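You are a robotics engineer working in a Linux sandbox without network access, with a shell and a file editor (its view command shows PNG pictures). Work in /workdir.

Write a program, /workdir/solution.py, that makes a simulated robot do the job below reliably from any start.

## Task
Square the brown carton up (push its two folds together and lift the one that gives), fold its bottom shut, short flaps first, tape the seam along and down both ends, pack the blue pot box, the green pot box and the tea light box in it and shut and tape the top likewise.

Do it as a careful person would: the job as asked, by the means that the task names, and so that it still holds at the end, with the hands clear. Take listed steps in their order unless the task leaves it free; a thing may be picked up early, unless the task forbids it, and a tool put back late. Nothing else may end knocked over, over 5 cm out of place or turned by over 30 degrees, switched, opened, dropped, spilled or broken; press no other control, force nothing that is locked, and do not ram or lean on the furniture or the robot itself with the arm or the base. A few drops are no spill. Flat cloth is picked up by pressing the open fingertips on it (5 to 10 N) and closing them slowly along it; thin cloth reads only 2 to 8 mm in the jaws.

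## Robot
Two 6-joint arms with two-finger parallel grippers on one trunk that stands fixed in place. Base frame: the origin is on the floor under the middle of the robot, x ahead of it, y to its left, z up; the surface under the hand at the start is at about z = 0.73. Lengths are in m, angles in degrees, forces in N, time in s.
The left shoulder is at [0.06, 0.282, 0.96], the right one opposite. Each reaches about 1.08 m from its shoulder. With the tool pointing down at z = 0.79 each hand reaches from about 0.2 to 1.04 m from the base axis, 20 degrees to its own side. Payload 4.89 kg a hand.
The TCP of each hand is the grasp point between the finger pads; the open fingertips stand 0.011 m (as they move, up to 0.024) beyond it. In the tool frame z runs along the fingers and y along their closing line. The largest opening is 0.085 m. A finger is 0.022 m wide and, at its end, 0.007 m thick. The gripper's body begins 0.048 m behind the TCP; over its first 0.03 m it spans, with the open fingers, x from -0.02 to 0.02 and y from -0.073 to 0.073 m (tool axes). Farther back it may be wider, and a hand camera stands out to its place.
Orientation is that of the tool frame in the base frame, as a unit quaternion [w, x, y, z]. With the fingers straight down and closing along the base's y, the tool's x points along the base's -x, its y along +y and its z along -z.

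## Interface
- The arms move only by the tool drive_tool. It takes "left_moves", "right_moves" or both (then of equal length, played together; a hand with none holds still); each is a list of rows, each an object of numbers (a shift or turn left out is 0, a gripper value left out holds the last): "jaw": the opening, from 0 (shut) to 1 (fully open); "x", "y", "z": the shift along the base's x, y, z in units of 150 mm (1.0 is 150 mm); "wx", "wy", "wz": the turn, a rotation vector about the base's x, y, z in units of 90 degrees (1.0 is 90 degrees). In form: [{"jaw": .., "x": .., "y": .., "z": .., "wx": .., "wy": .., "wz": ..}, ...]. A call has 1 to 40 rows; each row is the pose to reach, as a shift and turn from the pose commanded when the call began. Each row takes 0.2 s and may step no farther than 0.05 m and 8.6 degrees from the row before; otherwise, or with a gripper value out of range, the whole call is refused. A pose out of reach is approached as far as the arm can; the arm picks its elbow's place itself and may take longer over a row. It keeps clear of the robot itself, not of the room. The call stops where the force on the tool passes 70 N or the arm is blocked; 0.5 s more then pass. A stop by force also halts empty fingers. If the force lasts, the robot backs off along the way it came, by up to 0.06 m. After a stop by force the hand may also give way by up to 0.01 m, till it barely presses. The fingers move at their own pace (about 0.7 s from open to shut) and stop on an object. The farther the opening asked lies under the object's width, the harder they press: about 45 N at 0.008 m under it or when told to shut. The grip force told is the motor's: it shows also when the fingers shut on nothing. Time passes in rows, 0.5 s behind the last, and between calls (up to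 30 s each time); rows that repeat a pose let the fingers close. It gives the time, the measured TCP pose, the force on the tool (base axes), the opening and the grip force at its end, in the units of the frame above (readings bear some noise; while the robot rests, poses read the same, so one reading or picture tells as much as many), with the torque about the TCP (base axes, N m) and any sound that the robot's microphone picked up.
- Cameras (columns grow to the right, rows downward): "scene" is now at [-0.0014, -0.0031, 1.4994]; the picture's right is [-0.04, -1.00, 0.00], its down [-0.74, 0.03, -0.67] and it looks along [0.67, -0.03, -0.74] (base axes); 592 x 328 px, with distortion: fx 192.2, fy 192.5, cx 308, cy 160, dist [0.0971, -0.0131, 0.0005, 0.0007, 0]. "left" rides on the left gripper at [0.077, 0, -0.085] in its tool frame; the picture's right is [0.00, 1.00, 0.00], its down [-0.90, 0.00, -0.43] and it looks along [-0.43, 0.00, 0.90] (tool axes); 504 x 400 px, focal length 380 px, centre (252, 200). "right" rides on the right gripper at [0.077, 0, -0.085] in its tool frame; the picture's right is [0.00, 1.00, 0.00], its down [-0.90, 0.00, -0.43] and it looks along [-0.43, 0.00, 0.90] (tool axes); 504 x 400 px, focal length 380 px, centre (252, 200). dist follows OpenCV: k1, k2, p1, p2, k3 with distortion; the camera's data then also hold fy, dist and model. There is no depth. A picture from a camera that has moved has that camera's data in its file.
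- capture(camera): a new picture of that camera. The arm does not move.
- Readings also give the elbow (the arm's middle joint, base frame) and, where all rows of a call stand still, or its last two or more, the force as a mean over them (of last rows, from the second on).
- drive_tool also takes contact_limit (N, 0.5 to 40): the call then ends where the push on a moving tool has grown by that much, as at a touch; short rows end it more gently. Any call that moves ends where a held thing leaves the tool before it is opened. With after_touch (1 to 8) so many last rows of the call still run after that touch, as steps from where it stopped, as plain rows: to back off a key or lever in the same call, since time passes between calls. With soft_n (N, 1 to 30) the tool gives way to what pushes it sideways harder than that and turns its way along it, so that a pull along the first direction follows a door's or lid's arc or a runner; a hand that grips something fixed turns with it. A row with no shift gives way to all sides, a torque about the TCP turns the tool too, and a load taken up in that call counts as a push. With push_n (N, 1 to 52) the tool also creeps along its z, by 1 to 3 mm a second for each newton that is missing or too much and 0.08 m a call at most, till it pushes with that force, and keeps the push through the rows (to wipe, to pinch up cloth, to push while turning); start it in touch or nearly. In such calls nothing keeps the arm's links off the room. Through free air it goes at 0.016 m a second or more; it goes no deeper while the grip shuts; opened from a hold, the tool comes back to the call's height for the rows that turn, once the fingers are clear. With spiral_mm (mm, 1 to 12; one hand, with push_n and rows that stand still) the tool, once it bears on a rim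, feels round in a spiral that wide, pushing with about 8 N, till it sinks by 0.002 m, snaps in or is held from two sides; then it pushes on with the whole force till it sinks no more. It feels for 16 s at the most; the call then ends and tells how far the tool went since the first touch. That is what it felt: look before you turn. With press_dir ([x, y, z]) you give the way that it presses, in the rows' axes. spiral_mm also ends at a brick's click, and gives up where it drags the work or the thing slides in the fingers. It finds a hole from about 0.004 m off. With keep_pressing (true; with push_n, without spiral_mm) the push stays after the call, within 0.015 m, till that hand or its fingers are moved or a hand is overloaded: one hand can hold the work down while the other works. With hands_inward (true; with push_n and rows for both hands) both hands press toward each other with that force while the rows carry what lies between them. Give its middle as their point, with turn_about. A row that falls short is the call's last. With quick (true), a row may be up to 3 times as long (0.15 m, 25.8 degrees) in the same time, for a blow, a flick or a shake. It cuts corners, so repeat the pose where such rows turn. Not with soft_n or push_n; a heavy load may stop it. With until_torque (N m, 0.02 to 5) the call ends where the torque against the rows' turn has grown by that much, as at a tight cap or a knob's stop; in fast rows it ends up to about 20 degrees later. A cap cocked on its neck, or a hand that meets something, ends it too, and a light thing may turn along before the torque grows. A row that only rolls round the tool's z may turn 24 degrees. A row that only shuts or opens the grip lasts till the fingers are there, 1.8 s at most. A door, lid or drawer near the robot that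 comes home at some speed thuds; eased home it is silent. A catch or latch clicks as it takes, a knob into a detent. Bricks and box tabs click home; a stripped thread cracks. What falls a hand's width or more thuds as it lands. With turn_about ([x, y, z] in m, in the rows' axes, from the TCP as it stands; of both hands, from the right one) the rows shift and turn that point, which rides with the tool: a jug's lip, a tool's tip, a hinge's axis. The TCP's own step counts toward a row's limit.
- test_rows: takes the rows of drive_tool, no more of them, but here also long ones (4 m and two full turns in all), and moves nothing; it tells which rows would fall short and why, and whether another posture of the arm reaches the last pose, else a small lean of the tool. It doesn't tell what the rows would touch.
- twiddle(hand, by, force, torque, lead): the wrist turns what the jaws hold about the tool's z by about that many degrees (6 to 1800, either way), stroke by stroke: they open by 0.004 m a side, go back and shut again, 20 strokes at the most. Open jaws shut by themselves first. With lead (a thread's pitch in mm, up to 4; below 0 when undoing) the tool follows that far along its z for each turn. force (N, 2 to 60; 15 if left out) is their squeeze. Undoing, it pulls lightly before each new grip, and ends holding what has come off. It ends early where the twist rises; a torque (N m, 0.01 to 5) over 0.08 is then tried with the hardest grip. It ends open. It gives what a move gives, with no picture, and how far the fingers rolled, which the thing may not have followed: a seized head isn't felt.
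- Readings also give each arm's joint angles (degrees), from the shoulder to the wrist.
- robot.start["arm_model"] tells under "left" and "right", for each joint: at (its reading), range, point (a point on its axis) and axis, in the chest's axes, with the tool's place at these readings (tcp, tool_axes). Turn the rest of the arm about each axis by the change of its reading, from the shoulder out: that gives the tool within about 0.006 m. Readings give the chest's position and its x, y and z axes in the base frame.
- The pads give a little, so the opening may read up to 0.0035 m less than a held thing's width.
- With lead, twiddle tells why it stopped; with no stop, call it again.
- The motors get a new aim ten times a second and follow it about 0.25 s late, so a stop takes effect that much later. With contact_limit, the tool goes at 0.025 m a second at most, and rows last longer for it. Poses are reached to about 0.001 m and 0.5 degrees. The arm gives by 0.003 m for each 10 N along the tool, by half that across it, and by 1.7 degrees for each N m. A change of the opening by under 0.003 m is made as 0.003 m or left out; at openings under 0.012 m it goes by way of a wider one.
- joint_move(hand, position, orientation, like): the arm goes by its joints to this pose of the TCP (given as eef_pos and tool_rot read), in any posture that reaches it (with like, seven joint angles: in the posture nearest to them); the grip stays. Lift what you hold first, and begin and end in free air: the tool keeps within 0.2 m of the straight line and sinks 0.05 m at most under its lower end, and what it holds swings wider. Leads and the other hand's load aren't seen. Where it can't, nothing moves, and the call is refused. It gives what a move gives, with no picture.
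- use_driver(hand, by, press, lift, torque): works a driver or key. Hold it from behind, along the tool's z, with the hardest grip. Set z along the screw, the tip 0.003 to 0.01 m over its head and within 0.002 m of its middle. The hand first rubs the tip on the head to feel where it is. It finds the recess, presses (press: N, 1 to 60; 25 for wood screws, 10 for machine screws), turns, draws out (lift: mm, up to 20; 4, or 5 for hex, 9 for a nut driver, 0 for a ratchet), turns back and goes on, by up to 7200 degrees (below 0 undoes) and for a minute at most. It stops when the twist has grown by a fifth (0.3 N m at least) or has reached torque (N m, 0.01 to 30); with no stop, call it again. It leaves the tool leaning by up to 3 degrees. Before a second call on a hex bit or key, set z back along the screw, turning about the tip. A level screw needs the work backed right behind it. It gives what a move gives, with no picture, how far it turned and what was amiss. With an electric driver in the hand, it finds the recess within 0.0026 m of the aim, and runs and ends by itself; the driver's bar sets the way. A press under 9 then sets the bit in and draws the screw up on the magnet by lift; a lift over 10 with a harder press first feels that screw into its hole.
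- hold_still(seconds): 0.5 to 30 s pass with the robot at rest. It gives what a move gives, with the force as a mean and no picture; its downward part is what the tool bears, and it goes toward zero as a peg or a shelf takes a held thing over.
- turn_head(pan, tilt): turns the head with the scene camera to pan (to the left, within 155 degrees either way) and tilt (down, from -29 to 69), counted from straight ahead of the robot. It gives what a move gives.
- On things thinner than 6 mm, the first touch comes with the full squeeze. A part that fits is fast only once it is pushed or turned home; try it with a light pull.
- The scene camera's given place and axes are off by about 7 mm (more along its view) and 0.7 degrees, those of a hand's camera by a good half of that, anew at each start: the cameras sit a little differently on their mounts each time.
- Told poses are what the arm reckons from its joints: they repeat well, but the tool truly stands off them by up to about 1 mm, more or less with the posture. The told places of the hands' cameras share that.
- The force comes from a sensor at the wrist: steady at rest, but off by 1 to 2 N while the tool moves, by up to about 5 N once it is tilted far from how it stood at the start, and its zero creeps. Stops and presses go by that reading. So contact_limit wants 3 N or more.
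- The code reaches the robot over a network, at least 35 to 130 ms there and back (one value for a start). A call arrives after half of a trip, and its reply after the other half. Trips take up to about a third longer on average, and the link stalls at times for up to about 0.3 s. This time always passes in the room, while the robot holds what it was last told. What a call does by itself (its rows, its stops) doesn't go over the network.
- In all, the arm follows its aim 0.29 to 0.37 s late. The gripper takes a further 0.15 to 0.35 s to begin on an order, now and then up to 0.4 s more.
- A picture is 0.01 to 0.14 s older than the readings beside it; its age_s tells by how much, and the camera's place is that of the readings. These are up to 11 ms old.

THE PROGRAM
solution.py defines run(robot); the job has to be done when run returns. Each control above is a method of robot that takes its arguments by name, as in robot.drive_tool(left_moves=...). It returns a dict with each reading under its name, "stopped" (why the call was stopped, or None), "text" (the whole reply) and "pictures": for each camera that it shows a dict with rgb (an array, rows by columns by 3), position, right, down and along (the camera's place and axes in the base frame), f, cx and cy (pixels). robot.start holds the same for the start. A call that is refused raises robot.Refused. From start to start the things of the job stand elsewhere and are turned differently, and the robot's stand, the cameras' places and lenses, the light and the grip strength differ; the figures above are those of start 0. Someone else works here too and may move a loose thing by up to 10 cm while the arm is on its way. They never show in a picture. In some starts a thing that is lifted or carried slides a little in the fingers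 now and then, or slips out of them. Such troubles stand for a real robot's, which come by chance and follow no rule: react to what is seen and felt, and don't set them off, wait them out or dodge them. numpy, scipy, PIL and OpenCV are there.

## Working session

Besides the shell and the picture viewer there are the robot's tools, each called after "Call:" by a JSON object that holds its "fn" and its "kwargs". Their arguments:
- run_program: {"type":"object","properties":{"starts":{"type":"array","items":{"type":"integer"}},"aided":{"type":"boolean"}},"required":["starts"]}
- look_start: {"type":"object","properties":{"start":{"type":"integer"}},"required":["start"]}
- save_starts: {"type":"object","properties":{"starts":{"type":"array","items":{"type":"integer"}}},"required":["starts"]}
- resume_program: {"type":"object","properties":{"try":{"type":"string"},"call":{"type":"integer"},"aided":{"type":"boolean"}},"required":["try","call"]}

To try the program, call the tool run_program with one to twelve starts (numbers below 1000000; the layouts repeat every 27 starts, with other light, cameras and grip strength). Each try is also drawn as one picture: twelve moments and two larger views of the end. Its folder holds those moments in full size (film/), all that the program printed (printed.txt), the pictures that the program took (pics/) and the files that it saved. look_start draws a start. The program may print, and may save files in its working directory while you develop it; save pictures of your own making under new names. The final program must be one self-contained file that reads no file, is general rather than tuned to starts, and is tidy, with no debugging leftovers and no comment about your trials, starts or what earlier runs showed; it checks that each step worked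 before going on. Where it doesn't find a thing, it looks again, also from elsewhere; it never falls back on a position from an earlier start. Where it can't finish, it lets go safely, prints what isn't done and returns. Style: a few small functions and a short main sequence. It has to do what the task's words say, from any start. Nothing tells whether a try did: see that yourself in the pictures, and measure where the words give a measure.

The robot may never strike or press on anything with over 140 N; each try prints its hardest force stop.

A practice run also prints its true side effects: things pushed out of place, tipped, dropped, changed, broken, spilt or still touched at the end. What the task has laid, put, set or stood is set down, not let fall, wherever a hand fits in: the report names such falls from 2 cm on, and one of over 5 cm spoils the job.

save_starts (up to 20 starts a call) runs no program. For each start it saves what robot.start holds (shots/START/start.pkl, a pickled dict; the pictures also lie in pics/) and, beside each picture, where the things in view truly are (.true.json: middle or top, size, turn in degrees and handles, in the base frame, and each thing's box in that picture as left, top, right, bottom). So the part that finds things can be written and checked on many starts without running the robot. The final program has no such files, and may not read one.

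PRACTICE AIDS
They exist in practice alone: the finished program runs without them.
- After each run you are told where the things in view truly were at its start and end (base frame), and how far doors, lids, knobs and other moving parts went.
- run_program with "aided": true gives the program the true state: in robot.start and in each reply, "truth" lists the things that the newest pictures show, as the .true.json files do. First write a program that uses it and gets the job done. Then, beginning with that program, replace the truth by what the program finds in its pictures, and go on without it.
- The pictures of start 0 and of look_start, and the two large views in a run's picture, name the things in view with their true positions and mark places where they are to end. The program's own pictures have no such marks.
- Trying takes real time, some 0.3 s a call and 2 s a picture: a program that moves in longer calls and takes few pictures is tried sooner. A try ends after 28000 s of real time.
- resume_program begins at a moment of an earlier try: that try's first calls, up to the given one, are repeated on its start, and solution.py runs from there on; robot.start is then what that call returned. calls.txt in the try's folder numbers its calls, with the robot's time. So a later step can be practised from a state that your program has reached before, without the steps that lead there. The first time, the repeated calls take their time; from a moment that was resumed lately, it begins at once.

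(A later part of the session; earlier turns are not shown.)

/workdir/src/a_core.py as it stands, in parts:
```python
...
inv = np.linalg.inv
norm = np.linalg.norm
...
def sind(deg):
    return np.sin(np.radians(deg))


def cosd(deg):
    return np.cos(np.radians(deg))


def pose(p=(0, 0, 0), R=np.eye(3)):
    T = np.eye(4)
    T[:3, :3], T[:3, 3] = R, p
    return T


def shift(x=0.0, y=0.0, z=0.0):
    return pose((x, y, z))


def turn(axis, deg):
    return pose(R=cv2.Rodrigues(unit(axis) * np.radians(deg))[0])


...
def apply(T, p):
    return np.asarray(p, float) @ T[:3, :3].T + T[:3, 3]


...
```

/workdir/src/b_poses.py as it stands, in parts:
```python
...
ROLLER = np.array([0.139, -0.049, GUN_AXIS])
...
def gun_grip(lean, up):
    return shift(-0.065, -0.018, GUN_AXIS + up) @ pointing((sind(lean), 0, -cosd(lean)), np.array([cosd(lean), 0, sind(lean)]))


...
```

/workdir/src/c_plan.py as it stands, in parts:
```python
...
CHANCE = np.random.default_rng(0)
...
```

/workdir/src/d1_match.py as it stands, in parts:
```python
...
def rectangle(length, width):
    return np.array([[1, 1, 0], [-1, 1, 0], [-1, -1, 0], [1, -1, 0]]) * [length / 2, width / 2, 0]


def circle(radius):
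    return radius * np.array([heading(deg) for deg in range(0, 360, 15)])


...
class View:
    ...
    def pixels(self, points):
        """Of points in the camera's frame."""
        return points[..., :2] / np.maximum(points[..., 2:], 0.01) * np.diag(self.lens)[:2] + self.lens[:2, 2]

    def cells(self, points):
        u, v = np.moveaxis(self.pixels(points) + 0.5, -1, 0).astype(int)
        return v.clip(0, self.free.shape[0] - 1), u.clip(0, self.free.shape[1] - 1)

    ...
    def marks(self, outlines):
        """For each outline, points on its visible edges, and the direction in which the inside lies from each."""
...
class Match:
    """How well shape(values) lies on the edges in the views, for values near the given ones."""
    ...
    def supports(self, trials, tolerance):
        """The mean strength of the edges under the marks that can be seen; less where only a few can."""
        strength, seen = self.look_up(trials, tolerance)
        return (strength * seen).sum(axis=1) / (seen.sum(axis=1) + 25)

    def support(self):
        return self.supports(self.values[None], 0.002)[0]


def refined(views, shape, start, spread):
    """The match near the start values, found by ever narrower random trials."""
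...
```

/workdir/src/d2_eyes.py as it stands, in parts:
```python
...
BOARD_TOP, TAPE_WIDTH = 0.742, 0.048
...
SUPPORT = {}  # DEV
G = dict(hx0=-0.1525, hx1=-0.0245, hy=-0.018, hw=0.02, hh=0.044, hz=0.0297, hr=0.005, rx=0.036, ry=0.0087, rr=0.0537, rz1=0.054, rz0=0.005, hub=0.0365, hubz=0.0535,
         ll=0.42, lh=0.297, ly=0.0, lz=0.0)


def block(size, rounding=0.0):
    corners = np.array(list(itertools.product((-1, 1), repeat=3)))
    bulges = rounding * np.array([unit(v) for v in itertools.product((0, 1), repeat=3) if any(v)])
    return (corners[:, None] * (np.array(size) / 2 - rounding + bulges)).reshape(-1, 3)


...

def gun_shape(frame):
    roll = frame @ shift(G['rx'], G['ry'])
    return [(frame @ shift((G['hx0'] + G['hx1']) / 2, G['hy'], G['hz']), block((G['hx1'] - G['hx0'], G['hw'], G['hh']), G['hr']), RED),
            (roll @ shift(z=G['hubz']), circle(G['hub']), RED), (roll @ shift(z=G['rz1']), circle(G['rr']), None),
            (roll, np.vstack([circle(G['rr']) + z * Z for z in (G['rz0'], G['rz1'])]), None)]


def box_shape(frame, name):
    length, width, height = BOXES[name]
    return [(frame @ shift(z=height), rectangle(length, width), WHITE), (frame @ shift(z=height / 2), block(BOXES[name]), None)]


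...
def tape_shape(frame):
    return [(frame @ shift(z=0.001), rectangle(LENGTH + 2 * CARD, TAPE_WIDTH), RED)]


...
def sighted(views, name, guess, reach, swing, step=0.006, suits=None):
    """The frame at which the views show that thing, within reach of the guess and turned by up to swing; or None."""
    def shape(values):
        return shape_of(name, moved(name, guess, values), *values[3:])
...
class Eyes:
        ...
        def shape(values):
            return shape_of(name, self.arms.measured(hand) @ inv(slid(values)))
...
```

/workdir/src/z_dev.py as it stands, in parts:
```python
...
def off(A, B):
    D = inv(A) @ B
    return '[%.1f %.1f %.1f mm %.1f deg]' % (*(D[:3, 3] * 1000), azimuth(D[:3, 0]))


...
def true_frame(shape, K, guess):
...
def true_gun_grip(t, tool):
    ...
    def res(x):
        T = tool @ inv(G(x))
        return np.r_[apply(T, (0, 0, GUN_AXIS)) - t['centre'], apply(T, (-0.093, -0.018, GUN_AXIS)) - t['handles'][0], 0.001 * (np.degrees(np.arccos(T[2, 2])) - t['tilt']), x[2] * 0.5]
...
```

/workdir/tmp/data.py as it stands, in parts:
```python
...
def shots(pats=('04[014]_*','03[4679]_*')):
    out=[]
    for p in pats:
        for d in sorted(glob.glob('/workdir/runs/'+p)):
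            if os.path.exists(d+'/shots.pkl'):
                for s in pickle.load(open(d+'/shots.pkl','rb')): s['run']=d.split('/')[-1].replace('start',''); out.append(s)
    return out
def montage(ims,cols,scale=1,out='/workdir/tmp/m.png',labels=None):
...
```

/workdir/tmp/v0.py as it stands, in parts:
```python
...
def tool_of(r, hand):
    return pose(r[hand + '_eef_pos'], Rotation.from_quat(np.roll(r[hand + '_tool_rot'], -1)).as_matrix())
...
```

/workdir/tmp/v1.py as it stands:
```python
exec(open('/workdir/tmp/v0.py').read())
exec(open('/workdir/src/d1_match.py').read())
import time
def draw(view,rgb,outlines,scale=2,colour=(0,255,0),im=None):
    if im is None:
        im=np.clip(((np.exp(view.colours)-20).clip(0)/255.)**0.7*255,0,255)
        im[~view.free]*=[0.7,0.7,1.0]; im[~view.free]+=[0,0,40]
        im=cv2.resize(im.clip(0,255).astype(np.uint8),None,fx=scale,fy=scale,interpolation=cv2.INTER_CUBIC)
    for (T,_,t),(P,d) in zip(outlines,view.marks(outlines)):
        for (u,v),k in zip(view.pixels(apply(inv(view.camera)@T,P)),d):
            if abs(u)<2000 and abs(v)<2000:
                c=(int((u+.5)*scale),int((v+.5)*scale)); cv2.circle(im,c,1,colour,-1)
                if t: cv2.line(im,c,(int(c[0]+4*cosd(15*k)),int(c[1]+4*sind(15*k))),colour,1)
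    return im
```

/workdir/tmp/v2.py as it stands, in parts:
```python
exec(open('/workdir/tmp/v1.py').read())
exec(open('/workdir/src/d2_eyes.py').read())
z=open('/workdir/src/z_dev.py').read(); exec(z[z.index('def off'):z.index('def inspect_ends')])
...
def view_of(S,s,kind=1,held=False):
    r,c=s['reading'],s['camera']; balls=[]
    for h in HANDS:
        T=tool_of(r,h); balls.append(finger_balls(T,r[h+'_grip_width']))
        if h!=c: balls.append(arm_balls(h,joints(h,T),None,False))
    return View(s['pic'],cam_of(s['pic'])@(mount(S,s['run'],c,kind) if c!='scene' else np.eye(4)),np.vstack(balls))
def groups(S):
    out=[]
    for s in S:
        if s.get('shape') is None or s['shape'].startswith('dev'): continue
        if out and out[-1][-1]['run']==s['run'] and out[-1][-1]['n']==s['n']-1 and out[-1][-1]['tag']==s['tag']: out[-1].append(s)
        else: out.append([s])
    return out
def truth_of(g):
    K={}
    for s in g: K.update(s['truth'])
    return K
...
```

View /workdir/tmp/m.png

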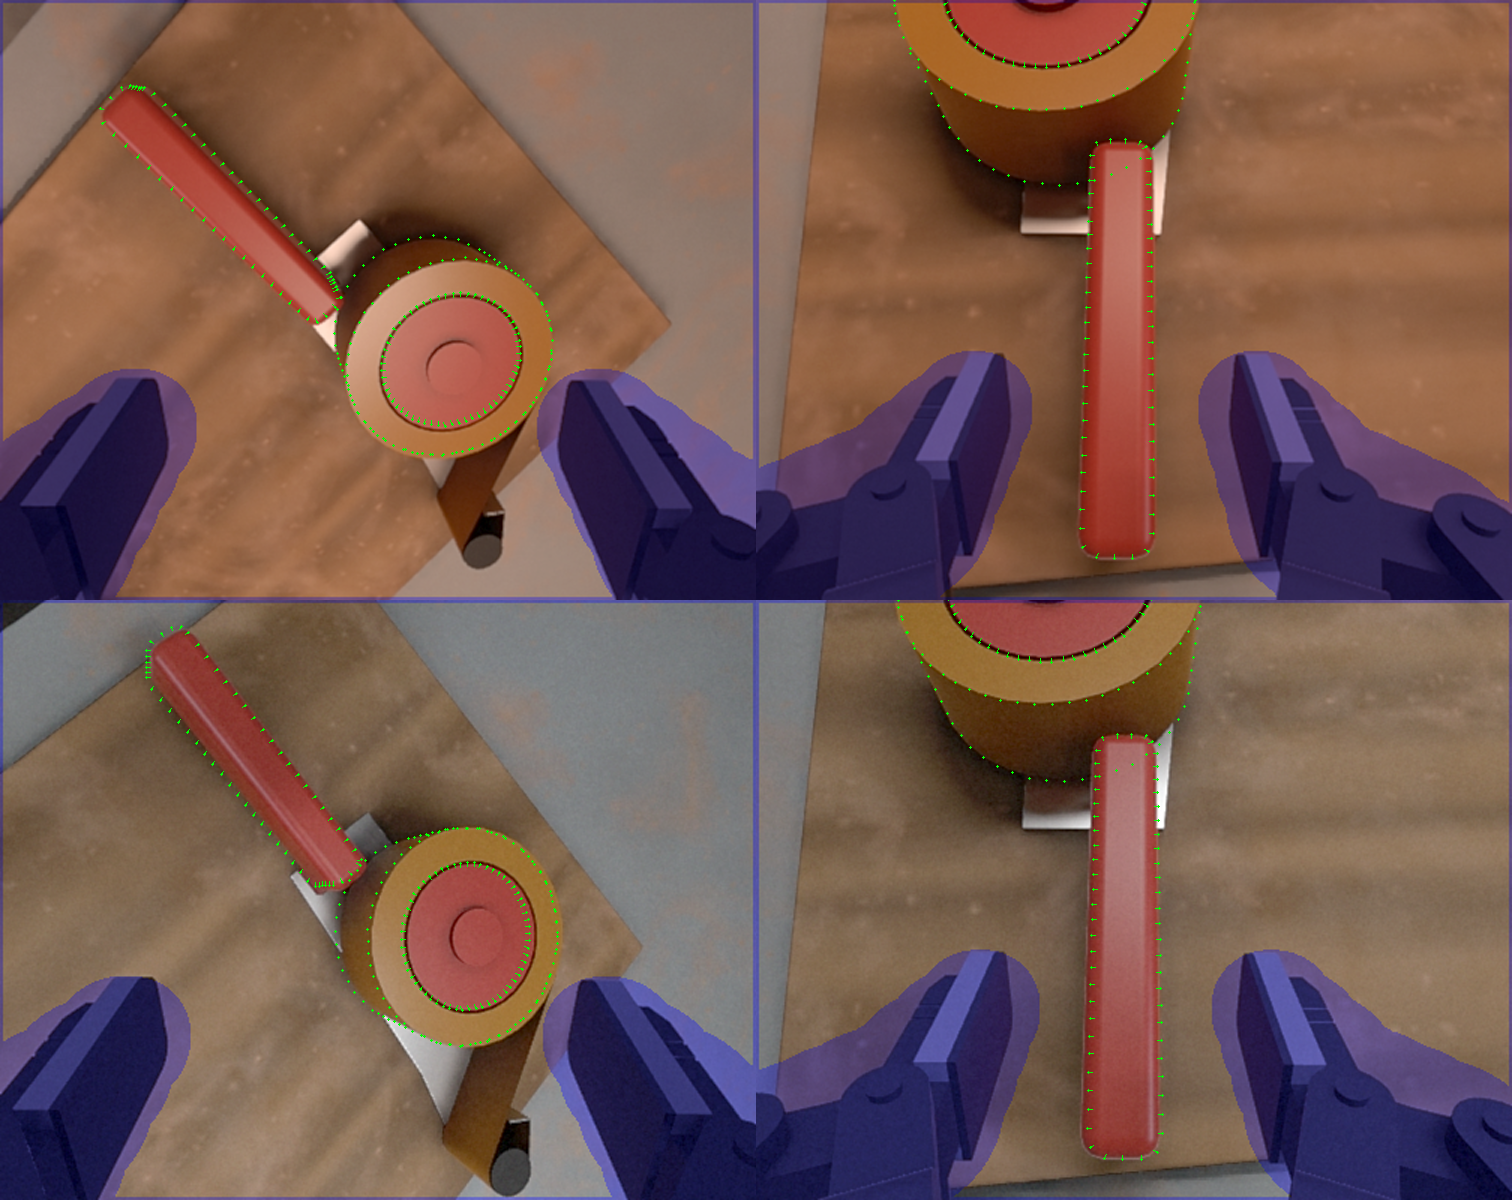

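```bash
cd /workdir; export OMP_NUM_THREADS=1 OPENBLAS_NUM_THREADS=1; cat > tmp/t1.py <<'EOF'
exec(open('/workdir/tmp/v2.py').read())
cv2.setNumThreads(1)
S=shots(['044_*','041_*']); import io,contextlib
def lean(g): return np.degrees(np.arctan2(g[0,2],-g[2,2]))
E=[]
for s in S:
    if s.get('grip') is None or s['shape']!='tape gun' or 'red tape gun' not in s['truth']: continue
    v=view_of(S,s,0); tool=tool_of(s['reading'],'left')
    with contextlib.redirect_stdout(io.StringIO()) as o: tg=true_gun_grip(s['truth']['red tape gun'],tool)
    def slid(x): return shift(x[0],0,x[1])@gun_grip(45+x[2],0.003)
    row=[]
    for sp in ([2e-5,2e-5,3],[0.002,2e-5,3],[0.0007,0.0007,3],[0.002,0.002,3]):
        sp=np.array(sp)
        m=max((refined([v],lambda x:gun_shape(tool@inv(slid(x))),np.array([0,0,a]),sp) for a in (-4,0)),key=lambda m:m.supports(m.values[None],0.0003)[0])
        g=slid(m.values); d=(apply(inv(tg)@np.eye(4),ROLLER)-apply(inv(g),ROLLER))@tg[:3,:3].T*-1000
        row.append('%s %5.1f (%.2f)'%((m.values*[1000,1000,1]).round(1),d[2],m.supports(m.values[None],0.0003)[0])); E.append(d[2])
    print(s['run'],s['n'],o.getvalue()[17:45],' | '.join(row))
E=np.array(E).reshape(-1,4); print(E.mean(0),E.std(0))
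EOF
python3 tmp/t1.py
```

```text
044_54 150 lean 45.5 along -2.3 up -1.4 [ 0.  -0.   2.9] -10.1 (0.15) | [-2.7  0.   1.7]  -5.6 (0.36) | [-1.4 -0.7  2.1]  -6.4 (0.24) | [-2.5  0.   1.2]  -3.8 (0.38)
044_54 179 lean 44.5 along -1.8 up -1.6 [-0.   0.  -2.4]   5.4 (0.30) | [-1.8 -0.   0.1]  -3.7 (0.40) | [-0.9 -0.4 -1.3]   1.9 (0.40) | [-1.6 -0.2 -0.2]  -2.3 (0.40)
044_54 350 lean 44.8 along -1.5 up -2.1 [-0. -0.  0.]  -2.7 (0.12) | [-2.5  0.   0.6]  -4.8 (0.30) | [-1.5 -0.3  1.4]  -7.3 (0.17) | [-2.3 -0.5  0.7]  -4.8 (0.32)
044_54 381 lean 43.9 along -1.7 up -1.7 [-0.  -0.  -2.7]   3.9 (0.19) | [-2.2  0.  -0.2]  -4.9 (0.35) | [-1.  -0.7 -0.9]  -1.7 (0.29) | [-1.9 -0.2 -0.7]  -3.0 (0.35)
044_62 85 lean 46.0 along -1.8 up -1.2 [-0.   0.   1.1]  -1.4 (0.23) | [-1.5 -0.   1. ]  -1.0 (0.49) | [-1.1 -0.5  2.1]  -4.4 (0.36) | [-1.  -1.4  1.9]  -3.1 (0.50)
044_62 115 lean 46.0 along -1.4 up -1.7 [ 0.   0.  -2.3]  10.2 (0.18) | [-2.1 -0.  -0.7]   4.5 (0.27) | [-1.2 -0.9 -1.1]   6.8 (0.26) | [-1.8 -1.1  0.2]   2.5 (0.33)
044_62 282 lean 46.0 along -1.2 up -0.3 [-0.  -0.   0.2]   2.6 (0.27) | [-1.4  0.   0.7]   0.7 (0.51) | [-0.8 -0.3  1.7]  -2.6 (0.38) | [-1.4  0.5  0.3]   1.6 (0.51)
044_62 314 lean 45.5 along -0.7 up -0.3 [-0.  -0.  -1.4]   6.4 (0.23) | [-1.4 -0.  -0.5]   3.3 (0.34) | [-0.8 -0.6 -0.7]   4.6 (0.33) | [-1.1 -0.8  0. ]   2.1 (0.36)
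044_71 99 lean 44.2 along -1.2 up -1.4 [-0.  -0.  -1.8]   2.4 (0.20) | [-1.7  0.  -0.6]  -2.1 (0.41) | [-1.3 -0.2 -0.7]  -1.5 (0.39) | [-1.6 -0.3 -0.4]  -2.5 (0.41)
044_71 129 lean 44.0 along -0.8 up -0.9 [-0.   0.  -1.1]  -0.8 (0.40) | [-0.9 -0.  -0.1]  -4.2 (0.46) | [-0.9  0.3 -0.4]  -3.4 (0.46) | [-1.6  0.9 -0. ]  -5.4 (0.43)
044_71 301 lean 44.7 along -0.8 up -1.5 [-0.   0.  -0.9]   0.7 (0.33) | [-0.9  0.  -0.5]  -0.7 (0.47) | [-0.9  0.1 -0.5]  -0.9 (0.46) | [-1.1  0.4 -0.6]  -0.8 (0.46)
044_71 332 lean 44.3 along -0.4 up -1.0 [-0. -0. -1.]   0.1 (0.37) | [-0.7 -0.  -0.6]  -1.5 (0.42) | [-0.7 -0.1 -0.5]  -1.6 (0.42) | [-1.7  1.1 -0.2]  -4.1 (0.40)
044_76 98 lean 43.2 along 1.4 up -0.4  [-0.  -0.  -1.1]  -2.9 (0.35) | [ 0.6 -0.  -1.4]  -1.8 (0.36) | [ 0.6 -0.1 -1.3]  -2.0 (0.35) | [ 0.7 -0.2 -2.2]   1.5 (0.44)
044_76 128 lean 43.7 along 1.0 up -0.6  [ 0.   0.  -0.5]  -3.5 (0.37) | [ 0.5  0.  -1.1]  -1.4 (0.37) | [ 0.4  0.2 -0.3]  -4.3 (0.36) | [ 0.4  0.1 -1.1]  -1.3 (0.37)
044_76 298 lean 43.2 along 0.7 up 0.7   [0.  0.  0.3]  -6.6 (0.33) | [ 0.9  0.  -1.1]  -1.8 (0.42) | [ 0.6  0.6 -2.2]   1.5 (0.47) | [ 0.6  1.  -2.6]   2.5 (0.47)
044_76 328 lean 42.8 along 0.7 up 0.7   [ 0.   0.  -0.2]  -6.5 (0.30) | [-0.1 -0.  -0.2]  -6.8 (0.29) | [-0.   0.2 -0.3]  -6.5 (0.30) | [-0.1  0.5 -0.5]  -6.0 (0.28)
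044_79 100 lean 43.2 along -0.2 up -0.2 [-0.   0.  -2.2]   1.1 (0.38) | [-0.4 -0.  -2.3]   1.7 (0.43) | [-0.3 -0.4 -1.5]  -0.9 (0.42) | [-0.6  0.1 -1.6]  -0.9 (0.41)
044_79 130 lean 43.0 along 0.2 up 0.1   [ 0.  -0.  -1.9]  -0.1 (0.31) | [-0.5 -0.  -2. ]   0.1 (0.37) | [-0.2 -0.5 -1.7]  -0.3 (0.35) | [-1.4  0.2  2.4] -15.7 (0.27)
044_79 300 lean 45.4 along -2.9 up -0.8 [-0.   0.   1.6]  -5.1 (0.12) | [-3.1 -0.   0.1]   0.5 (0.47) | [-2.2 -0.5 -1.3]   5.8 (0.38) | [-3.  -0.3  0.1]   0.5 (0.50)
044_79 332 lean 45.1 along -2.1 up -0.7 [ 0. -0. -3.]  10.2 (0.18) | [-2.8 -0.  -0.9]   2.9 (0.35) | [-1.5 -0.9 -1. ]   3.9 (0.28) | [-2.4 -1.2  0.2]   0.0 (0.37)
041_28 143 lean 40.8 along -3.7 up -0.5 [-0.   0.  -0.7] -12.8 (0.14) | [-4.6  0.  -2.9]  -5.3 (0.41) | [-2.  -0.7 -1.2] -10.3 (0.17) | [-4.5 -0.4 -2.7]  -5.4 (0.44)
041_34 83 lean 38.0 along 0.6 up 0.2   [ 0.  0. -4.] -10.7 (0.20) | [-1.   0.  -3.2] -13.5 (0.30) | [-0.8  0.1 -2.8] -15.0 (0.26) | [-1.2  0.6 -4. ] -11.3 (0.32)
[-0.9178 -2.0648 -2.0256 -2.7192] [6.0799 3.8979 5.0883 4.3554]
```

```bash
cd /workdir; export OMP_NUM_THREADS=1 OPENBLAS_NUM_THREADS=1; cat > tmp/t1.py <<'EOF'
exec(open('/workdir/tmp/v2.py').read())
cv2.setNumThreads(1)
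S=shots(['044_*']); import io,contextlib
# rectify lying + held views on the plane z=0.003 of the gun
ims=[]
for s in S:
    if s.get('shape')!='tape gun' or s['camera']=='scene' or 'red tape gun' not in s['truth'] or s['run'] not in ('044_62','044_71'): continue
    v=view_of(S,s,0)
    if s['guess'] is None:
        tool=tool_of(s['reading'],'left')
        with contextlib.redirect_stdout(io.StringIO()) as o: T=tool@inv(true_gun_grip(s['truth']['red tape gun'],tool))
    else: T=true_frame('tape gun',s['truth'],None)
    xs,ys=np.meshgrid(np.arange(-0.08,0.02,0.00025),np.arange(0.05,-0.05,-0.00025))
    P=apply(inv(v.camera)@T,np.dstack([xs,ys,0*xs+0.003]).reshape(-1,3)); uv=np.float32(v.pixels(P).reshape(*xs.shape,2))
    im=cv2.remap(s['pic']['rgb'],uv[...,0],uv[...,1],cv2.INTER_LINEAR); im=np.uint8((im/255.)**0.6*255)
    for k in range(0,400,40): im[k,::4]=(0,255,0); im[::4,k]=(0,255,0)
    ims.append(im)
montage(ims[:4]+ims[8:12],4,1)
EOF
python3 tmp/t1.py
```

```text
(no output)
```

View /workdir/tmp/m.png

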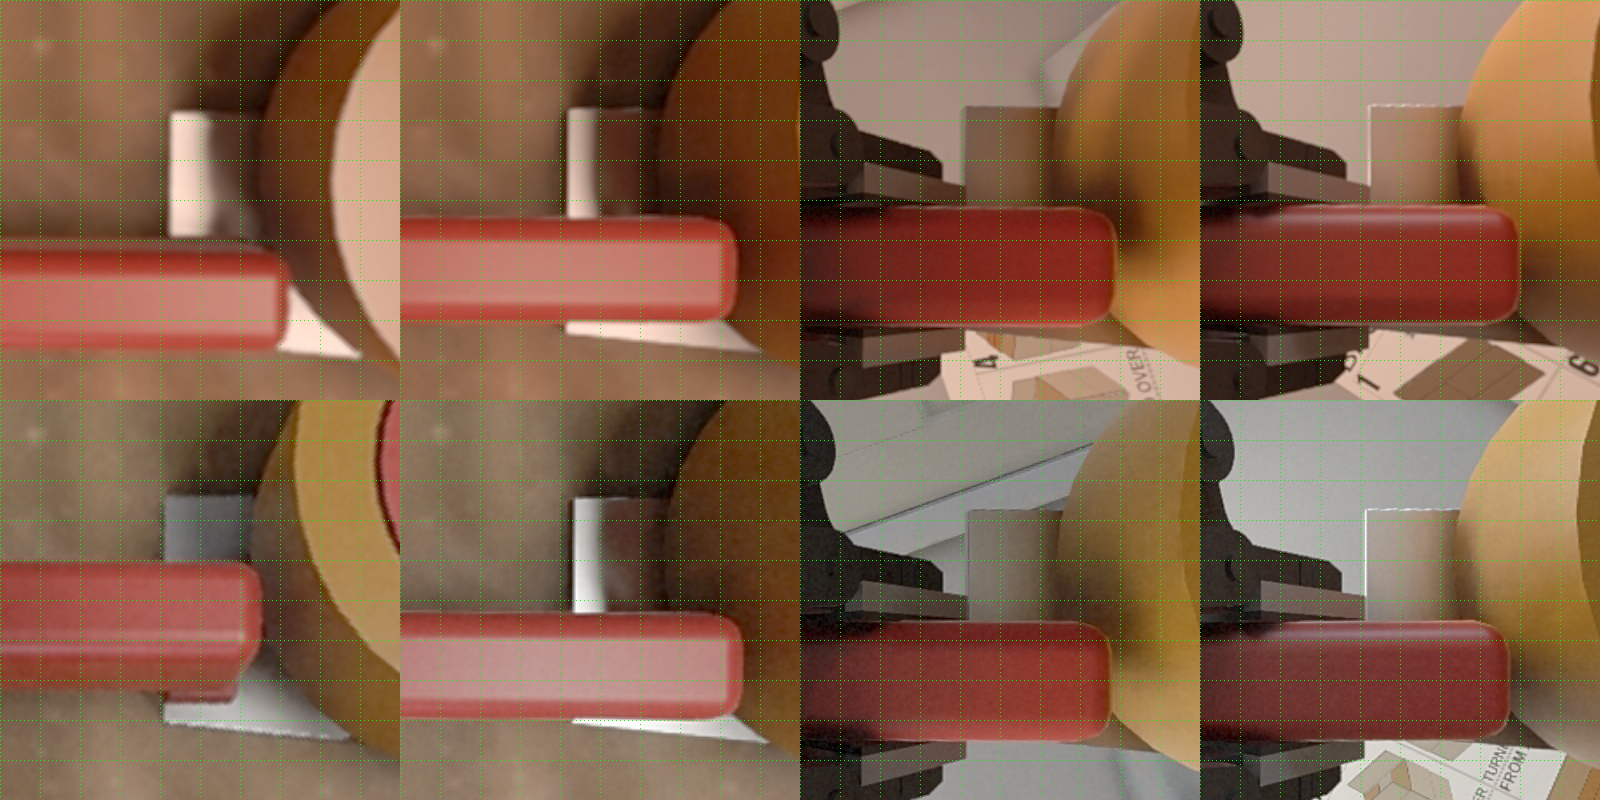

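```bash
cd /workdir; export OMP_NUM_THREADS=1 OPENBLAS_NUM_THREADS=1; python3 - <<'EOF'
import re
p='src/d2_eyes.py'; s=open(p).read()
s=s.replace("ll=0.42, lh=0.297, ly=0.0, lz=0.0)","px=-0.038, py=0.0235, pz=0.003)")
s=s.replace("""            (roll, np.vstack([circle(G['rr']) + z * Z for z in (G['rz0'], G['rz1'])]), None)]""","""            (roll, np.vstack([circle(G['rr']) + z * Z for z in (G['rz0'], G['rz1'])]), None),
            (frame @ shift(G['px'] + 0.015, G['py'] - 0.0275, G['pz']), rectangle(0.03, 0.055), None)]""")
open(p,'w').write(s)
EOF
cat > tmp/gunfit.py <<'EOF'
exec(open('/workdir/tmp/v2.py').read())
cv2.setNumThreads(1)
S=shots(['044_*','041_*']); import io,contextlib
from scipy.optimize import least_squares
from scipy.ndimage import map_coordinates
keys=['hx0','hx1','hw','hh','hz','rx','ry','rr','rz1','rz0','hub','hubz','px','py','pz']
items=[]
for s in S:
    if s.get('shape')!='tape gun' or s['camera']=='scene' or 'red tape gun' not in s['truth']: continue
    v=view_of(S,s,0); held=s['guess'] is None
    if held:
        tool=tool_of(s['reading'],'left')
        with contextlib.redirect_stdout(io.StringIO()) as o: T=tool@inv(true_gun_grip(s['truth']['red tape gun'],tool))
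    else: T=true_frame('tape gun',s['truth'],None)
    if norm(T[:3,3]-v.camera[:3,3])>0.26 and len(items)%3: continue
    items.append(dict(s=s,v=v,T=T,held=held,x=np.zeros(6)))
print(len(items))
def frame(it,x): return it['T']@shift(-0.065,0,0.03)@pose(x[:3],Rotation.from_rotvec(np.radians(x[3:])).as_matrix())@shift(0.065,0,-0.03)
def measure(it,R):
    v=it['v']; outs=gun_shape(frame(it,it['x'])); rows=[]
    for i,((F,_,tint),(P,d)) in enumerate(zip(outs,v.marks(outs))):
        uv=v.pixels(apply(inv(v.camera)@F,P)); n=np.c_[cosd(15*d),sind(15*d)]; ts=np.arange(-R,R+.01,0.25); tang=np.c_[-n[:,1],n[:,0]]
        img=(v.colours@np.float32(tint))[...,None] if tint else 2*v.colours-v.colours.mean(2,keepdims=True)
        prof=0
        for w in (-2,-1,0,1,2):
            q=uv[:,None]+n[:,None]*ts[None,:,None]+w*tang[:,None]
            prof=prof+np.dstack([map_coordinates(img[...,c],[q[...,1],q[...,0]],order=1,mode='nearest') for c in range(img.shape[2])])/5
        g=prof[:,8:]-prof[:,:-8]; g=g[...,0] if tint else norm(g,axis=2); k=g.argmax(1); free=v.free[v.cells(apply(inv(v.camera)@F,P))]
        ok=free&(g.max(1)>0.1)&(k>0)&(k<g.shape[1]-1)
        rows.append((uv[ok]+n[ok]*ts[4:-4][k[ok]][:,None]))
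    return rows
def dist(it,x,rows):
    v=it['v']; out=[]
    for (F,C,_),pts in zip(gun_shape(frame(it,x)),rows):
        if len(C)==24 or len(C)==48:
            r=norm(C[0,:2]); C=np.vstack([r*np.c_[cosd(np.arange(0,360,3)),sind(np.arange(0,360,3)),np.zeros(120)]+z*Z for z in set(C[:,2])])
        poly=cv2.convexHull(np.float32(v.pixels(apply(inv(v.camera)@F,C))))
        out+=[cv2.pointPolygonTest(poly,(float(a),float(b)),True) for a,b in pts]
    return np.array(out)
prior=np.array([0.0008,0.0008,0.0008,0.4,0.4,0.4])
def jac(f,x,h): 
    r=f(x); return r,np.array([(f(x+hh*e)-r)/hh for hh,e in zip(h,np.eye(len(x)))]).T
g0=np.array([G[k] for k in keys])
for rnd,R in enumerate((7,5,4,3,3,3)):
    A=np.zeros((len(keys),)*2); b=np.zeros(len(keys)); keep=[]; res=[]
    for it in items:
        rows=measure(it,R); g=np.array([G[k] for k in keys])
        def f(z):
            G.update(zip(keys,z[6:])); r=dist(it,z[:6],rows); G.update(zip(keys,g)); return r
        r,J=jac(f,np.r_[it['x'],g],[1e-4]*3+[0.05]*3+[1e-4]*len(keys)); w=1/(1+(r/(0.25*R))**2)/2.0**2
        H=J.T@(J*w[:,None]); e=J.T@(w*r); H[:6,:6]+=np.diag(prior**-2); e[:6]+=it['x']/prior**2
        Hi=inv(H[:6,:6]); A+=H[6:,6:]-H[6:,:6]@Hi@H[:6,6:]; b+=e[6:]-H[6:,:6]@Hi@e[:6]; keep.append((Hi,H[:6,6:],e[:6])); res.append(np.median(abs(r)))
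    dg=-np.linalg.solve(A+np.eye(len(keys))/0.002**2,b+(g-g0)/0.002**2)*(rnd>0)
    for it,(Hi,B,e) in zip(items,keep): it['x']=it['x']-Hi@(e+B@dg)
    G.update(zip(keys,g+dg)); print(np.mean(res).round(2),{k:round(float(G[k]),4) for k in keys})
for held in (0,1):
    x=np.array([it['x'] for it in items if it['held']==held])*[1000,1000,1000,1,1,1]; print(held,x.mean(0).round(2),x.std(0).round(2))
EOF
python3 tmp/gunfit.py
```

```text
40
1.82 {'hx0': -0.1525, 'hx1': -0.0245, 'hw': 0.02, 'hh': 0.044, 'hz': 0.0297, 'rx': 0.036, 'ry': 0.0087, 'rr': 0.0537, 'rz1': 0.054, 'rz0': 0.005, 'hub': 0.0365, 'hubz': 0.0535, 'px': -0.038, 'py': 0.0235, 'pz': 0.003}
0.84 {'hx0': -0.1526, 'hx1': -0.0232, 'hw': 0.0205, 'hh': 0.0399, 'hz': 0.029, 'rx': 0.0366, 'ry': 0.009, 'rr': 0.0539, 'rz1': 0.0537, 'rz0': 0.0052, 'hub': 0.0369, 'hubz': 0.0534, 'px': -0.0378, 'py': 0.0235, 'pz': 0.0025}
0.58 {'hx0': -0.1527, 'hx1': -0.0229, 'hw': 0.0207, 'hh': 0.039, 'hz': 0.0285, 'rx': 0.0367, 'ry': 0.0091, 'rr': 0.0539, 'rz1': 0.0537, 'rz0': 0.0055, 'hub': 0.037, 'hubz': 0.0535, 'px': -0.0378, 'py': 0.0235, 'pz': 0.0023}
0.46 {'hx0': -0.1528, 'hx1': -0.0228, 'hw': 0.0208, 'hh': 0.0393, 'hz': 0.0279, 'rx': 0.0367, 'ry': 0.0091, 'rr': 0.0539, 'rz1': 0.0537, 'rz0': 0.0058, 'hub': 0.0371, 'hubz': 0.0537, 'px': -0.0378, 'py': 0.0235, 'pz': 0.0023}
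0.44 {'hx0': -0.1528, 'hx1': -0.0227, 'hw': 0.0208, 'hh': 0.0394, 'hz': 0.0275, 'rx': 0.0367, 'ry': 0.0091, 'rr': 0.0539, 'rz1': 0.0537, 'rz0': 0.0059, 'hub': 0.0372, 'hubz': 0.0538, 'px': -0.0378, 'py': 0.0235, 'pz': 0.0023}
0.43 {'hx0': -0.1528, 'hx1': -0.0227, 'hw': 0.0209, 'hh': 0.0395, 'hz': 0.0272, 'rx': 0.0367, 'ry': 0.0091, 'rr': 0.0539, 'rz1': 0.0537, 'rz0': 0.006, 'hub': 0.0372, 'hubz': 0.0539, 'px': -0.0379, 'py': 0.0235, 'pz': 0.0023}
0 [-0.09  0.76 -0.12  0.18 -0.01 -0.04] [0.77 0.78 0.45 0.11 0.11 0.3 ]
1 [ 0.09 -0.11  0.08 -0.    0.08 -0.05] [0.44 0.42 0.38 0.16 0.17 0.26]
```

```bash
cd /workdir; export OMP_NUM_THREADS=1 OPENBLAS_NUM_THREADS=1; python3 - <<'EOF'
import re
p='src/d2_eyes.py'; s=open(p).read()
a=s.index("G = dict("); b=s.index("\n\ndef block")
s=s[:a].rstrip('\n')+'\n'+s[b:]
a=s.index("def gun_shape"); b=s.index("def box_shape")
s=s[:a]+'''def gun_shape(frame):
    """The handle, the hub, the face and the whole of the roll, and the corner of the side plate."""
    roll = frame @ shift(0.0367, 0.0091, 0.0538)
    return [(frame @ shift(-0.0878, -0.018, 0.028), block((0.13, 0.0209, 0.038), 0.005), RED), (roll, circle(0.0372), RED),
            (roll, circle(0.0541), None), (roll, np.vstack([circle(0.0541), circle(0.0541) - TAPE_WIDTH * Z]), None),
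            (frame @ shift(-0.0229, -0.004, 0.0023), rectangle(0.03, 0.055), None)]


'''+s[b:]
open(p,'w').write(s)
EOF
sed -n 1,14p src/d2_eyes.py; python3 tmp/evalheld.py gun
```

```text
# ---------------------------------------------------------------- how the things look

PICTURE = CAMERA @ turn(Z, 90)  # a hand camera's right, down and along in the tool frame
BOARD_TOP, TAPE_WIDTH = 0.742, 0.048
CONVINCING = {'board': 0.3, 'leaflet': 0.3, 'tape gun': 0.5, 'tape': 0.35, 'flat carton': 0.2, **dict.fromkeys(BOXES, 0.5)}
SUPPORT = {}  # DEV


def block(size, rounding=0.0):
    corners = np.array(list(itertools.product((-1, 1), repeat=3)))
    bulges = rounding * np.array([unit(v) for v in itertools.product((0, 1), repeat=3) if any(v)])
    return (corners[:, None] * (np.array(size) / 2 - rounding + bulges)).reshape(-1, 3)
044_54 150 sup 0.55 vals [-1.6686 -3.0132  2.3418] lean 47.3 true 45.5 roller err (gun axes) [ 0.8 -0.  -8.5] 2.1s
044_54 179 sup 0.56 vals [-1.0653 -1.8959  0.9321] lean 45.9 true 44.5 roller err (gun axes) [ 0.1  0.  -6.7] 1.9s
044_54 350 sup 0.53 vals [-1.5004 -1.8218  0.7223] lean 45.7 true 44.8 roller err (gun axes) [ 0.8  0.  -5. ] 1.9s
044_54 381 sup 0.54 vals [-1.6138 -1.1314  0.8389] lean 45.8 true 43.9 roller err (gun axes) [ 0.   0.  -7.8] 2.0s
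044_62 85 sup 0.59 vals [-1.4157 -0.5861  1.9193] lean 46.9 true 46.0 roller err (gun axes) [-0.4 -0.  -3.4] 2.1s
044_62 115 sup 0.59 vals [-2.2841 -0.5037  1.3835] lean 46.4 true 46.0 roller err (gun axes) [ 0.5  0.  -1.2] 2.0s
044_62 282 sup 0.58 vals [-0.4148 -1.9261  0.6286] lean 45.6 true 46.0 roller err (gun axes) [0.4 0.  0.5] 1.9s
044_62 314 sup 0.57 vals [-1.0489 -1.1259  0.7051] lean 45.7 true 45.5 roller err (gun axes) [ 0.8  0.  -0.7] 1.9s
044_71 99 sup 0.55 vals [-0.8638 -1.5208  0.0283] lean 45.0 true 44.2 roller err (gun axes) [ 0.4  0.  -4.2] 1.9s
044_71 129 sup 0.54 vals [-0.1746 -1.8076  0.3204] lean 45.3 true 44.0 roller err (gun axes) [ 0.4  0.  -6.4] 2.1s
044_71 301 sup 0.57 vals [-0.2402 -1.6106 -0.0227] lean 45.0 true 44.7 roller err (gun axes) [ 0.4 -0.  -2.9] 2.0s
044_71 332 sup 0.52 vals [-0.212  -2.423   0.6114] lean 45.6 true 44.3 roller err (gun axes) [ 1.3 -0.  -6.9] 2.0s
044_76 98 sup 0.62 vals [ 0.596  -0.1413 -1.3526] lean 43.6 true 43.2 roller err (gun axes) [ 1.   0.  -1.9] 2.0s
044_76 128 sup 0.62 vals [ 0.5988 -0.7702 -0.1065] lean 44.9 true 43.7 roller err (gun axes) [ 1.   0.  -5.3] 2.0s
044_76 298 sup 0.59 vals [ 1.9277 -2.1734 -1.4452] lean 43.6 true 43.2 roller err (gun axes) [ 0.9  0.  -2.9] 2.0s
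044_76 328 sup 0.60 vals [ 1.1513 -1.9342 -0.7513] lean 44.2 true 42.8 roller err (gun axes) [ 1.   0.  -6.4] 2.1s
044_79 100 sup 0.64 vals [-0.2887  0.5007 -1.4868] lean 43.5 true 43.2 roller err (gun axes) [-0.4  0.  -0.2] 2.0s
044_79 130 sup 0.62 vals [-0.5071  0.7168 -0.6239] lean 44.4 true 43.0 roller err (gun axes) [-0.   0.  -3.3] 2.0s
044_79 300 sup 0.61 vals [-2.249  -1.947   0.4169] lean 45.4 true 45.4 roller err (gun axes) [ 0.   0.  -0.1] 2.0s
044_79 332 sup 0.59 vals [-2.6829 -0.5056  1.0816] lean 46.1 true 45.1 roller err (gun axes) [ 0.1  0.  -2.3] 2.0s
041_28 143 sup 0.61 vals [-3.0538 -3.6045 -2.2019] lean 42.8 true 40.8 roller err (gun axes) [ 0.8 -0.  -7.6] 2.1s
041_34 83 sup 0.54 vals [ 1.403  -4.232  -4.7377] lean 40.3 true 38.0 roller err (gun axes) [  2.1   0.  -11.5] 2.0s
```

```bash
cd /workdir; export OMP_NUM_THREADS=1 OPENBLAS_NUM_THREADS=1; cat > tmp/t1.py <<'EOF'
exec(open('/workdir/tmp/v2.py').read())
cv2.setNumThreads(1)
S=shots(['044_*','041_*']); import io,contextlib
def refined2(views, shape, start, spread, tols, its, floor):
    values, scatter = np.array(start, float), np.diag(spread) ** 2
    for tolerance in tols:
        match = Match(views, shape, values)
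        for _ in range(its):
            trials = CHANCE.multivariate_normal(values, scatter, 400)
            scores = match.scores(trials, tolerance) - 0.5 * (((trials - start) / spread) ** 2).sum(axis=1)
            leading = trials[np.argsort(-scores)[:40]]
            values, scatter = leading.mean(axis=0), floor * np.cov(leading.T) + np.diag(spread) ** 2 * (10 * tolerance) ** 2
    return Match(views, shape, values)
E=[]
for s in S:
    if s.get('grip') is None or s['shape']!='tape gun' or 'red tape gun' not in s['truth']: continue
    v=view_of(S,s,0); tool=tool_of(s['reading'],'left')
    with contextlib.redirect_stdout(io.StringIO()) as o: tg=true_gun_grip(s['truth']['red tape gun'],tool)
    def slid(x): return shift(x[0],0,x[1])@gun_grip(45+x[2],0.003)
    row=[]; sp=np.array([0.002,0.002,2])
    for tols,its,fl in (((0.008,0.004,0.002,0.001),4,1.5),((0.008,0.004,0.002,0.001,0.0005),4,1.5),((0.004,0.002,0.001,0.0005,0.0005),8,2.5),((0.001,0.0005,0.0005),8,2.5)):
        m=max((refined2([v],lambda x:gun_shape(tool@inv(slid(x))),np.array([0,0,a]),sp,tols,its,fl) for a in (-4,0)),key=lambda m:m.scores(m.values[None],0.0003)[0])
        g=slid(m.values); d=(apply(inv(g),ROLLER)-apply(inv(tg),ROLLER))@tg[:3,:3].T*1000
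        row.append('%s %5.1f (%.2f)'%((m.values*[1000,1000,1]).round(1),d[2],m.supports(m.values[None],0.0003)[0])); E.append(d[2])
    print(s['run'],s['n'],o.getvalue()[17:45],' | '.join(row))
E=np.array(E).reshape(-1,4); print(E.mean(0),E.std(0))
EOF
python3 tmp/t1.py
```

```text
044_54 150 lean 45.5 along -2.3 up -1.4 [-3.3  0.6  2. ]  -7.6 (0.38) | [-2.6  0.5  0.6]  -2.3 (0.38) | [-2.5 -0.3  1.4]  -4.4 (0.40) | [-2.7 -0.1  1.7]  -5.5 (0.40)
044_54 179 lean 44.5 along -1.8 up -1.6 [-2.1  0.1  0.9]  -6.7 (0.39) | [-2.1  0.1  0.9]  -6.7 (0.40) | [-2.1  0.1  0.9]  -6.7 (0.40) | [-2.1  0.4  0.6]  -5.9 (0.40)
044_54 350 lean 44.8 along -1.5 up -2.1 [-2.4 -0.2  0.7]  -4.9 (0.31) | [-2.4 -0.1  0.6]  -4.7 (0.31) | [-2.4 -0.1  0.6]  -4.7 (0.31) | [-2.4 -0.1  0.6]  -4.8 (0.31)
044_54 381 lean 43.9 along -1.7 up -1.7 [-2.  -0.6  0.2]  -5.9 (0.34) | [-2.1 -0.6  0.7]  -7.6 (0.35) | [-2.3  0.   0.2]  -6.5 (0.34) | [-2.2 -0.2  0.4]  -6.9 (0.34)
044_62 85 lean 46.0 along -1.8 up -1.2 [-1.6 -0.4  1.3]  -1.8 (0.46) | [-1.3 -0.9  1.6]  -2.4 (0.48) | [-1.4 -1.   1.8]  -3.1 (0.48) | [-1.3 -1.3  2. ]  -3.6 (0.48)
044_62 115 lean 46.0 along -1.4 up -1.7 [-2.  -1.8  1.4]  -1.2 (0.37) | [-1.8 -1.9  1.3]  -0.6 (0.38) | [-1.3 -2.6  0.9]   1.4 (0.40) | [-1.3 -2.6  0.9]   1.4 (0.39)
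044_62 282 lean 46.0 along -1.2 up -0.3 [-1.6  0.5  0.7]   0.4 (0.47) | [-1.5  0.2  0.8]   0.2 (0.48) | [-1.8  0.6  1.1]  -1.2 (0.48) | [-1.7  0.6  1.1]  -1.2 (0.48)
044_62 314 lean 45.5 along -0.7 up -0.3 [-1.5 -0.3  0.6]  -0.5 (0.34) | [-1.4 -0.6 -0. ]   2.1 (0.36) | [-0.9 -1.5  0.4]   1.6 (0.39) | [-0.9 -1.5  0.4]   1.6 (0.39)
044_71 99 lean 44.2 along -1.2 up -1.4 [-1.7 -0.1  0. ]  -4.3 (0.36) | [-1.8  0.4 -0.9]  -1.4 (0.37) | [-1.8  0.4 -0.9]  -1.4 (0.37) | [-1.8  0.3 -0.9]  -1.4 (0.37)
044_71 129 lean 44.0 along -0.8 up -0.9 [-1.3  0.5  0.4]  -6.4 (0.41) | [-1.3  0.8  0.3]  -6.3 (0.41) | [-1.2  0.4  0.6]  -7.2 (0.42) | [-1.2  0.4  0.6]  -7.2 (0.42)
044_71 301 lean 44.7 along -0.8 up -1.5 [-1.3  0.4  0. ]  -3.1 (0.41) | [-1.   0.4 -0.8]  -0.2 (0.43) | [-1.   0.5 -0.6]  -0.8 (0.43) | [-1.   0.5 -0.6]  -0.8 (0.43)
044_71 332 lean 44.3 along -0.4 up -1.0 [-1.8  1.   0.6]  -6.6 (0.36) | [-1.7  1.1  0.4]  -6.0 (0.37) | [-1.4  1.1 -0.1]  -4.2 (0.37) | [-1.4  1.1 -0.1]  -4.2 (0.37)
044_76 98 lean 43.2 along 1.4 up -0.4  [ 0.4  0.6 -1.9]  -0.5 (0.45) | [ 0.4  0.6 -1.9]  -0.5 (0.45) | [ 0.5 -0.  -1.6]  -1.1 (0.45) | [ 0.5 -0.  -1.6]  -1.1 (0.45)
044_76 128 lean 43.7 along 1.0 up -0.6  [-0.1  1.  -0.5]  -4.5 (0.41) | [ 0.   0.8 -0.4]  -4.6 (0.42) | [-0.1  0.3 -0. ]  -5.5 (0.43) | [-0.2  0.2  0. ]  -5.6 (0.43)
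044_76 298 lean 43.2 along 0.7 up 0.7   [ 0.5  1.3 -2.2]   1.0 (0.45) | [ 0.5  1.2 -2. ]   0.4 (0.45) | [ 0.6  1.1 -2. ]   0.5 (0.46) | [ 0.6  1.1 -2.1]   0.6 (0.46)
044_76 328 lean 42.8 along 0.7 up 0.7   [-1.1  1.1  0.4]  -9.9 (0.35) | [-0.3  1.1 -0.5]  -6.6 (0.35) | [ 0.9 -0.3 -2.5]   1.8 (0.41) | [ 0.9 -0.3 -2.5]   1.7 (0.41)
044_79 100 lean 43.2 along -0.2 up -0.2 [-0.1 -0.3 -2. ]   0.8 (0.44) | [-0.1 -0.4 -1.9]   0.7 (0.44) | [ 0.3 -1.3 -1.4]  -0.4 (0.47) | [ 0.2 -1.2 -1.2]  -0.9 (0.45)
044_79 130 lean 43.0 along 0.2 up 0.1   [-0.6 -0.4 -0.2]  -5.8 (0.43) | [-0.8 -0.4  0.6]  -8.8 (0.42) | [-0.  -1.6  0. ]  -5.3 (0.45) | [ 0.2 -1.7 -0.2]  -4.5 (0.44)
044_79 300 lean 45.4 along -2.9 up -0.8 [-3.  -0.7  0.4]  -0.0 (0.51) | [-3.  -0.6  0.3]   0.0 (0.51) | [-3.1 -0.6  0.5]  -0.3 (0.52) | [-3.1 -0.6  0.5]  -0.4 (0.52)
044_79 332 lean 45.1 along -2.1 up -0.7 [-2.9 -1.   0.8]  -2.4 (0.40) | [-2.4 -1.4  0.7]  -1.5 (0.40) | [-1.6 -2.6 -0.7]   4.6 (0.42) | [-1.7 -2.6 -0.6]   4.5 (0.42)
041_28 143 lean 40.8 along -3.7 up -0.5 [-4.8  0.3 -2.5]  -7.0 (0.39) | [-4.7 -0.1 -2.2]  -7.6 (0.40) | [-4.7 -0.1 -2.2]  -7.5 (0.40) | [-4.7 -0.1 -2.2]  -7.6 (0.40)
041_34 83 lean 38.0 along 0.6 up 0.2   [-1.4  1.5 -5. ]  -8.5 (0.32) | [-1.4  2.  -5.3]  -7.9 (0.35) | [-1.4  2.1 -5.4]  -7.9 (0.35) | [-1.5  2.1 -5.4]  -7.8 (0.35)
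[-3.8773 -3.2914 -2.6567 -2.7173] [3.2224 3.3434 3.4661 3.4465]
```

```bash
cd /workdir; export OMP_NUM_THREADS=1 OPENBLAS_NUM_THREADS=1; cat > tmp/t1.py <<'EOF'
exec(open('/workdir/tmp/v2.py').read())
cv2.setNumThreads(1)
S=shots(['044_*']); ims=[]; lab=[]
for g in groups(S):
    s=g[0]
    if s['shape'] not in ('taped carton','shut carton') or 'approach' in s['tag']: continue
    T=true_frame(s['shape'],truth_of(g),s['guess'])
    if T is None: continue
    vs=[view_of(S,x,0) for x in g if x['camera']!='scene']
    F=sighted(vs,s['shape'],s['guess'],0.03,15); m=SUPPORT.get(s['shape'])
    F=T if F is None else F
    ms=[refined(vs,lambda x:tape_shape(F@shift(0,x[0])@turn(Z,x[1])),np.array([y,0]),np.array([0.004,1.5])) for y in (-0.012,-0.006,0,0.006,0.012)]
    t=max(ms,key=Match.support)
    print(s['run'],s['n'],s['shape'],'carton',off(T,F),'sup %.2f'%m.support(),'tape y %.1f yaw %.1f sup %.2f'%(t.values[0]*1000,t.values[1],t.support()))
    if 'taped' in s['shape']: ims.append(draw(vs[0],None,tape_shape(F@shift(0,t.values[0])@turn(Z,t.values[1])),1)); lab.append(s['run'])
montage(ims[:12],4,0.9,labels=lab)
EOF
python3 tmp/t1.py
```

```text
044_54 139 shut carton carton [0.9 1.1 0.0 mm 0.0 deg] sup 0.46 tape y 21.2 yaw -0.7 sup 0.11
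044_54 206 taped carton carton [0.0 0.6 0.0 mm 0.3 deg] sup 0.38 tape y 0.2 yaw -0.0 sup 0.30
044_54 339 shut carton carton [-0.4 1.0 0.0 mm -0.2 deg] sup 0.58 tape y -22.7 yaw -0.0 sup 0.09
044_54 407 taped carton carton [-0.4 0.6 0.0 mm 0.3 deg] sup 0.41 tape y -0.2 yaw -0.1 sup 0.32
044_56 71 shut carton carton [-0.4 3.2 0.0 mm 0.2 deg] sup 0.54 tape y -23.0 yaw -0.2 sup 0.22
044_62 74 shut carton carton [-2.3 1.4 0.0 mm -0.4 deg] sup 0.49 tape y -23.0 yaw 0.0 sup 0.19
044_62 142 taped carton carton [0.1 1.2 0.0 mm 0.3 deg] sup 0.46 tape y -0.3 yaw 0.0 sup 0.37
044_62 271 shut carton carton [-1.4 2.0 0.0 mm -0.5 deg] sup 0.63 tape y -23.0 yaw 0.1 sup 0.19
044_62 340 taped carton carton [0.3 1.0 0.0 mm 0.0 deg] sup 0.47 tape y 0.3 yaw 0.1 sup 0.40
044_71 88 shut carton carton [1.4 2.8 0.0 mm -0.1 deg] sup 0.55 tape y -22.6 yaw -0.3 sup 0.20
044_71 156 taped carton carton [2.7 0.1 0.0 mm -0.8 deg] sup 0.45 tape y -0.0 yaw -0.1 sup 0.34
044_71 290 shut carton carton [1.5 2.6 0.0 mm -0.4 deg] sup 0.63 tape y -23.2 yaw 0.0 sup 0.21
044_71 358 taped carton carton [2.3 -0.1 0.0 mm -0.7 deg] sup 0.47 tape y -0.1 yaw 0.2 sup 0.35
044_76 87 shut carton carton [-0.4 2.8 0.0 mm 0.1 deg] sup 0.52 tape y -23.0 yaw -0.3 sup 0.14
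044_76 154 taped carton carton [0.8 0.7 0.0 mm -1.2 deg] sup 0.55 tape y -1.3 yaw 1.4 sup 0.31
044_76 287 shut carton carton [1.2 -0.2 0.0 mm -0.1 deg] sup 0.63 tape y 12.4 yaw -0.1 sup 0.01
044_76 352 taped carton carton [0.9 -0.1 0.0 mm 0.2 deg] sup 0.45 tape y -0.1 yaw -0.2 sup 0.39
044_79 89 shut carton carton [-0.3 2.8 0.0 mm 0.1 deg] sup 0.65 tape y -21.4 yaw 1.1 sup 0.09
044_79 157 taped carton carton [-0.9 -2.8 0.0 mm -0.4 deg] sup 0.45 tape y -0.3 yaw 0.2 sup 0.33
044_79 289 shut carton carton [0.4 2.4 0.0 mm 0.3 deg] sup 0.64 tape y -21.6 yaw 1.0 sup 0.11
044_79 359 taped carton carton [0.4 -3.7 0.0 mm -0.2 deg] sup 0.45 tape y 0.6 yaw 0.1 sup 0.34
044_80 89 shut carton carton [0.7 3.4 0.0 mm -0.3 deg] sup 0.55 tape y -22.5 yaw -0.3 sup 0.13
```

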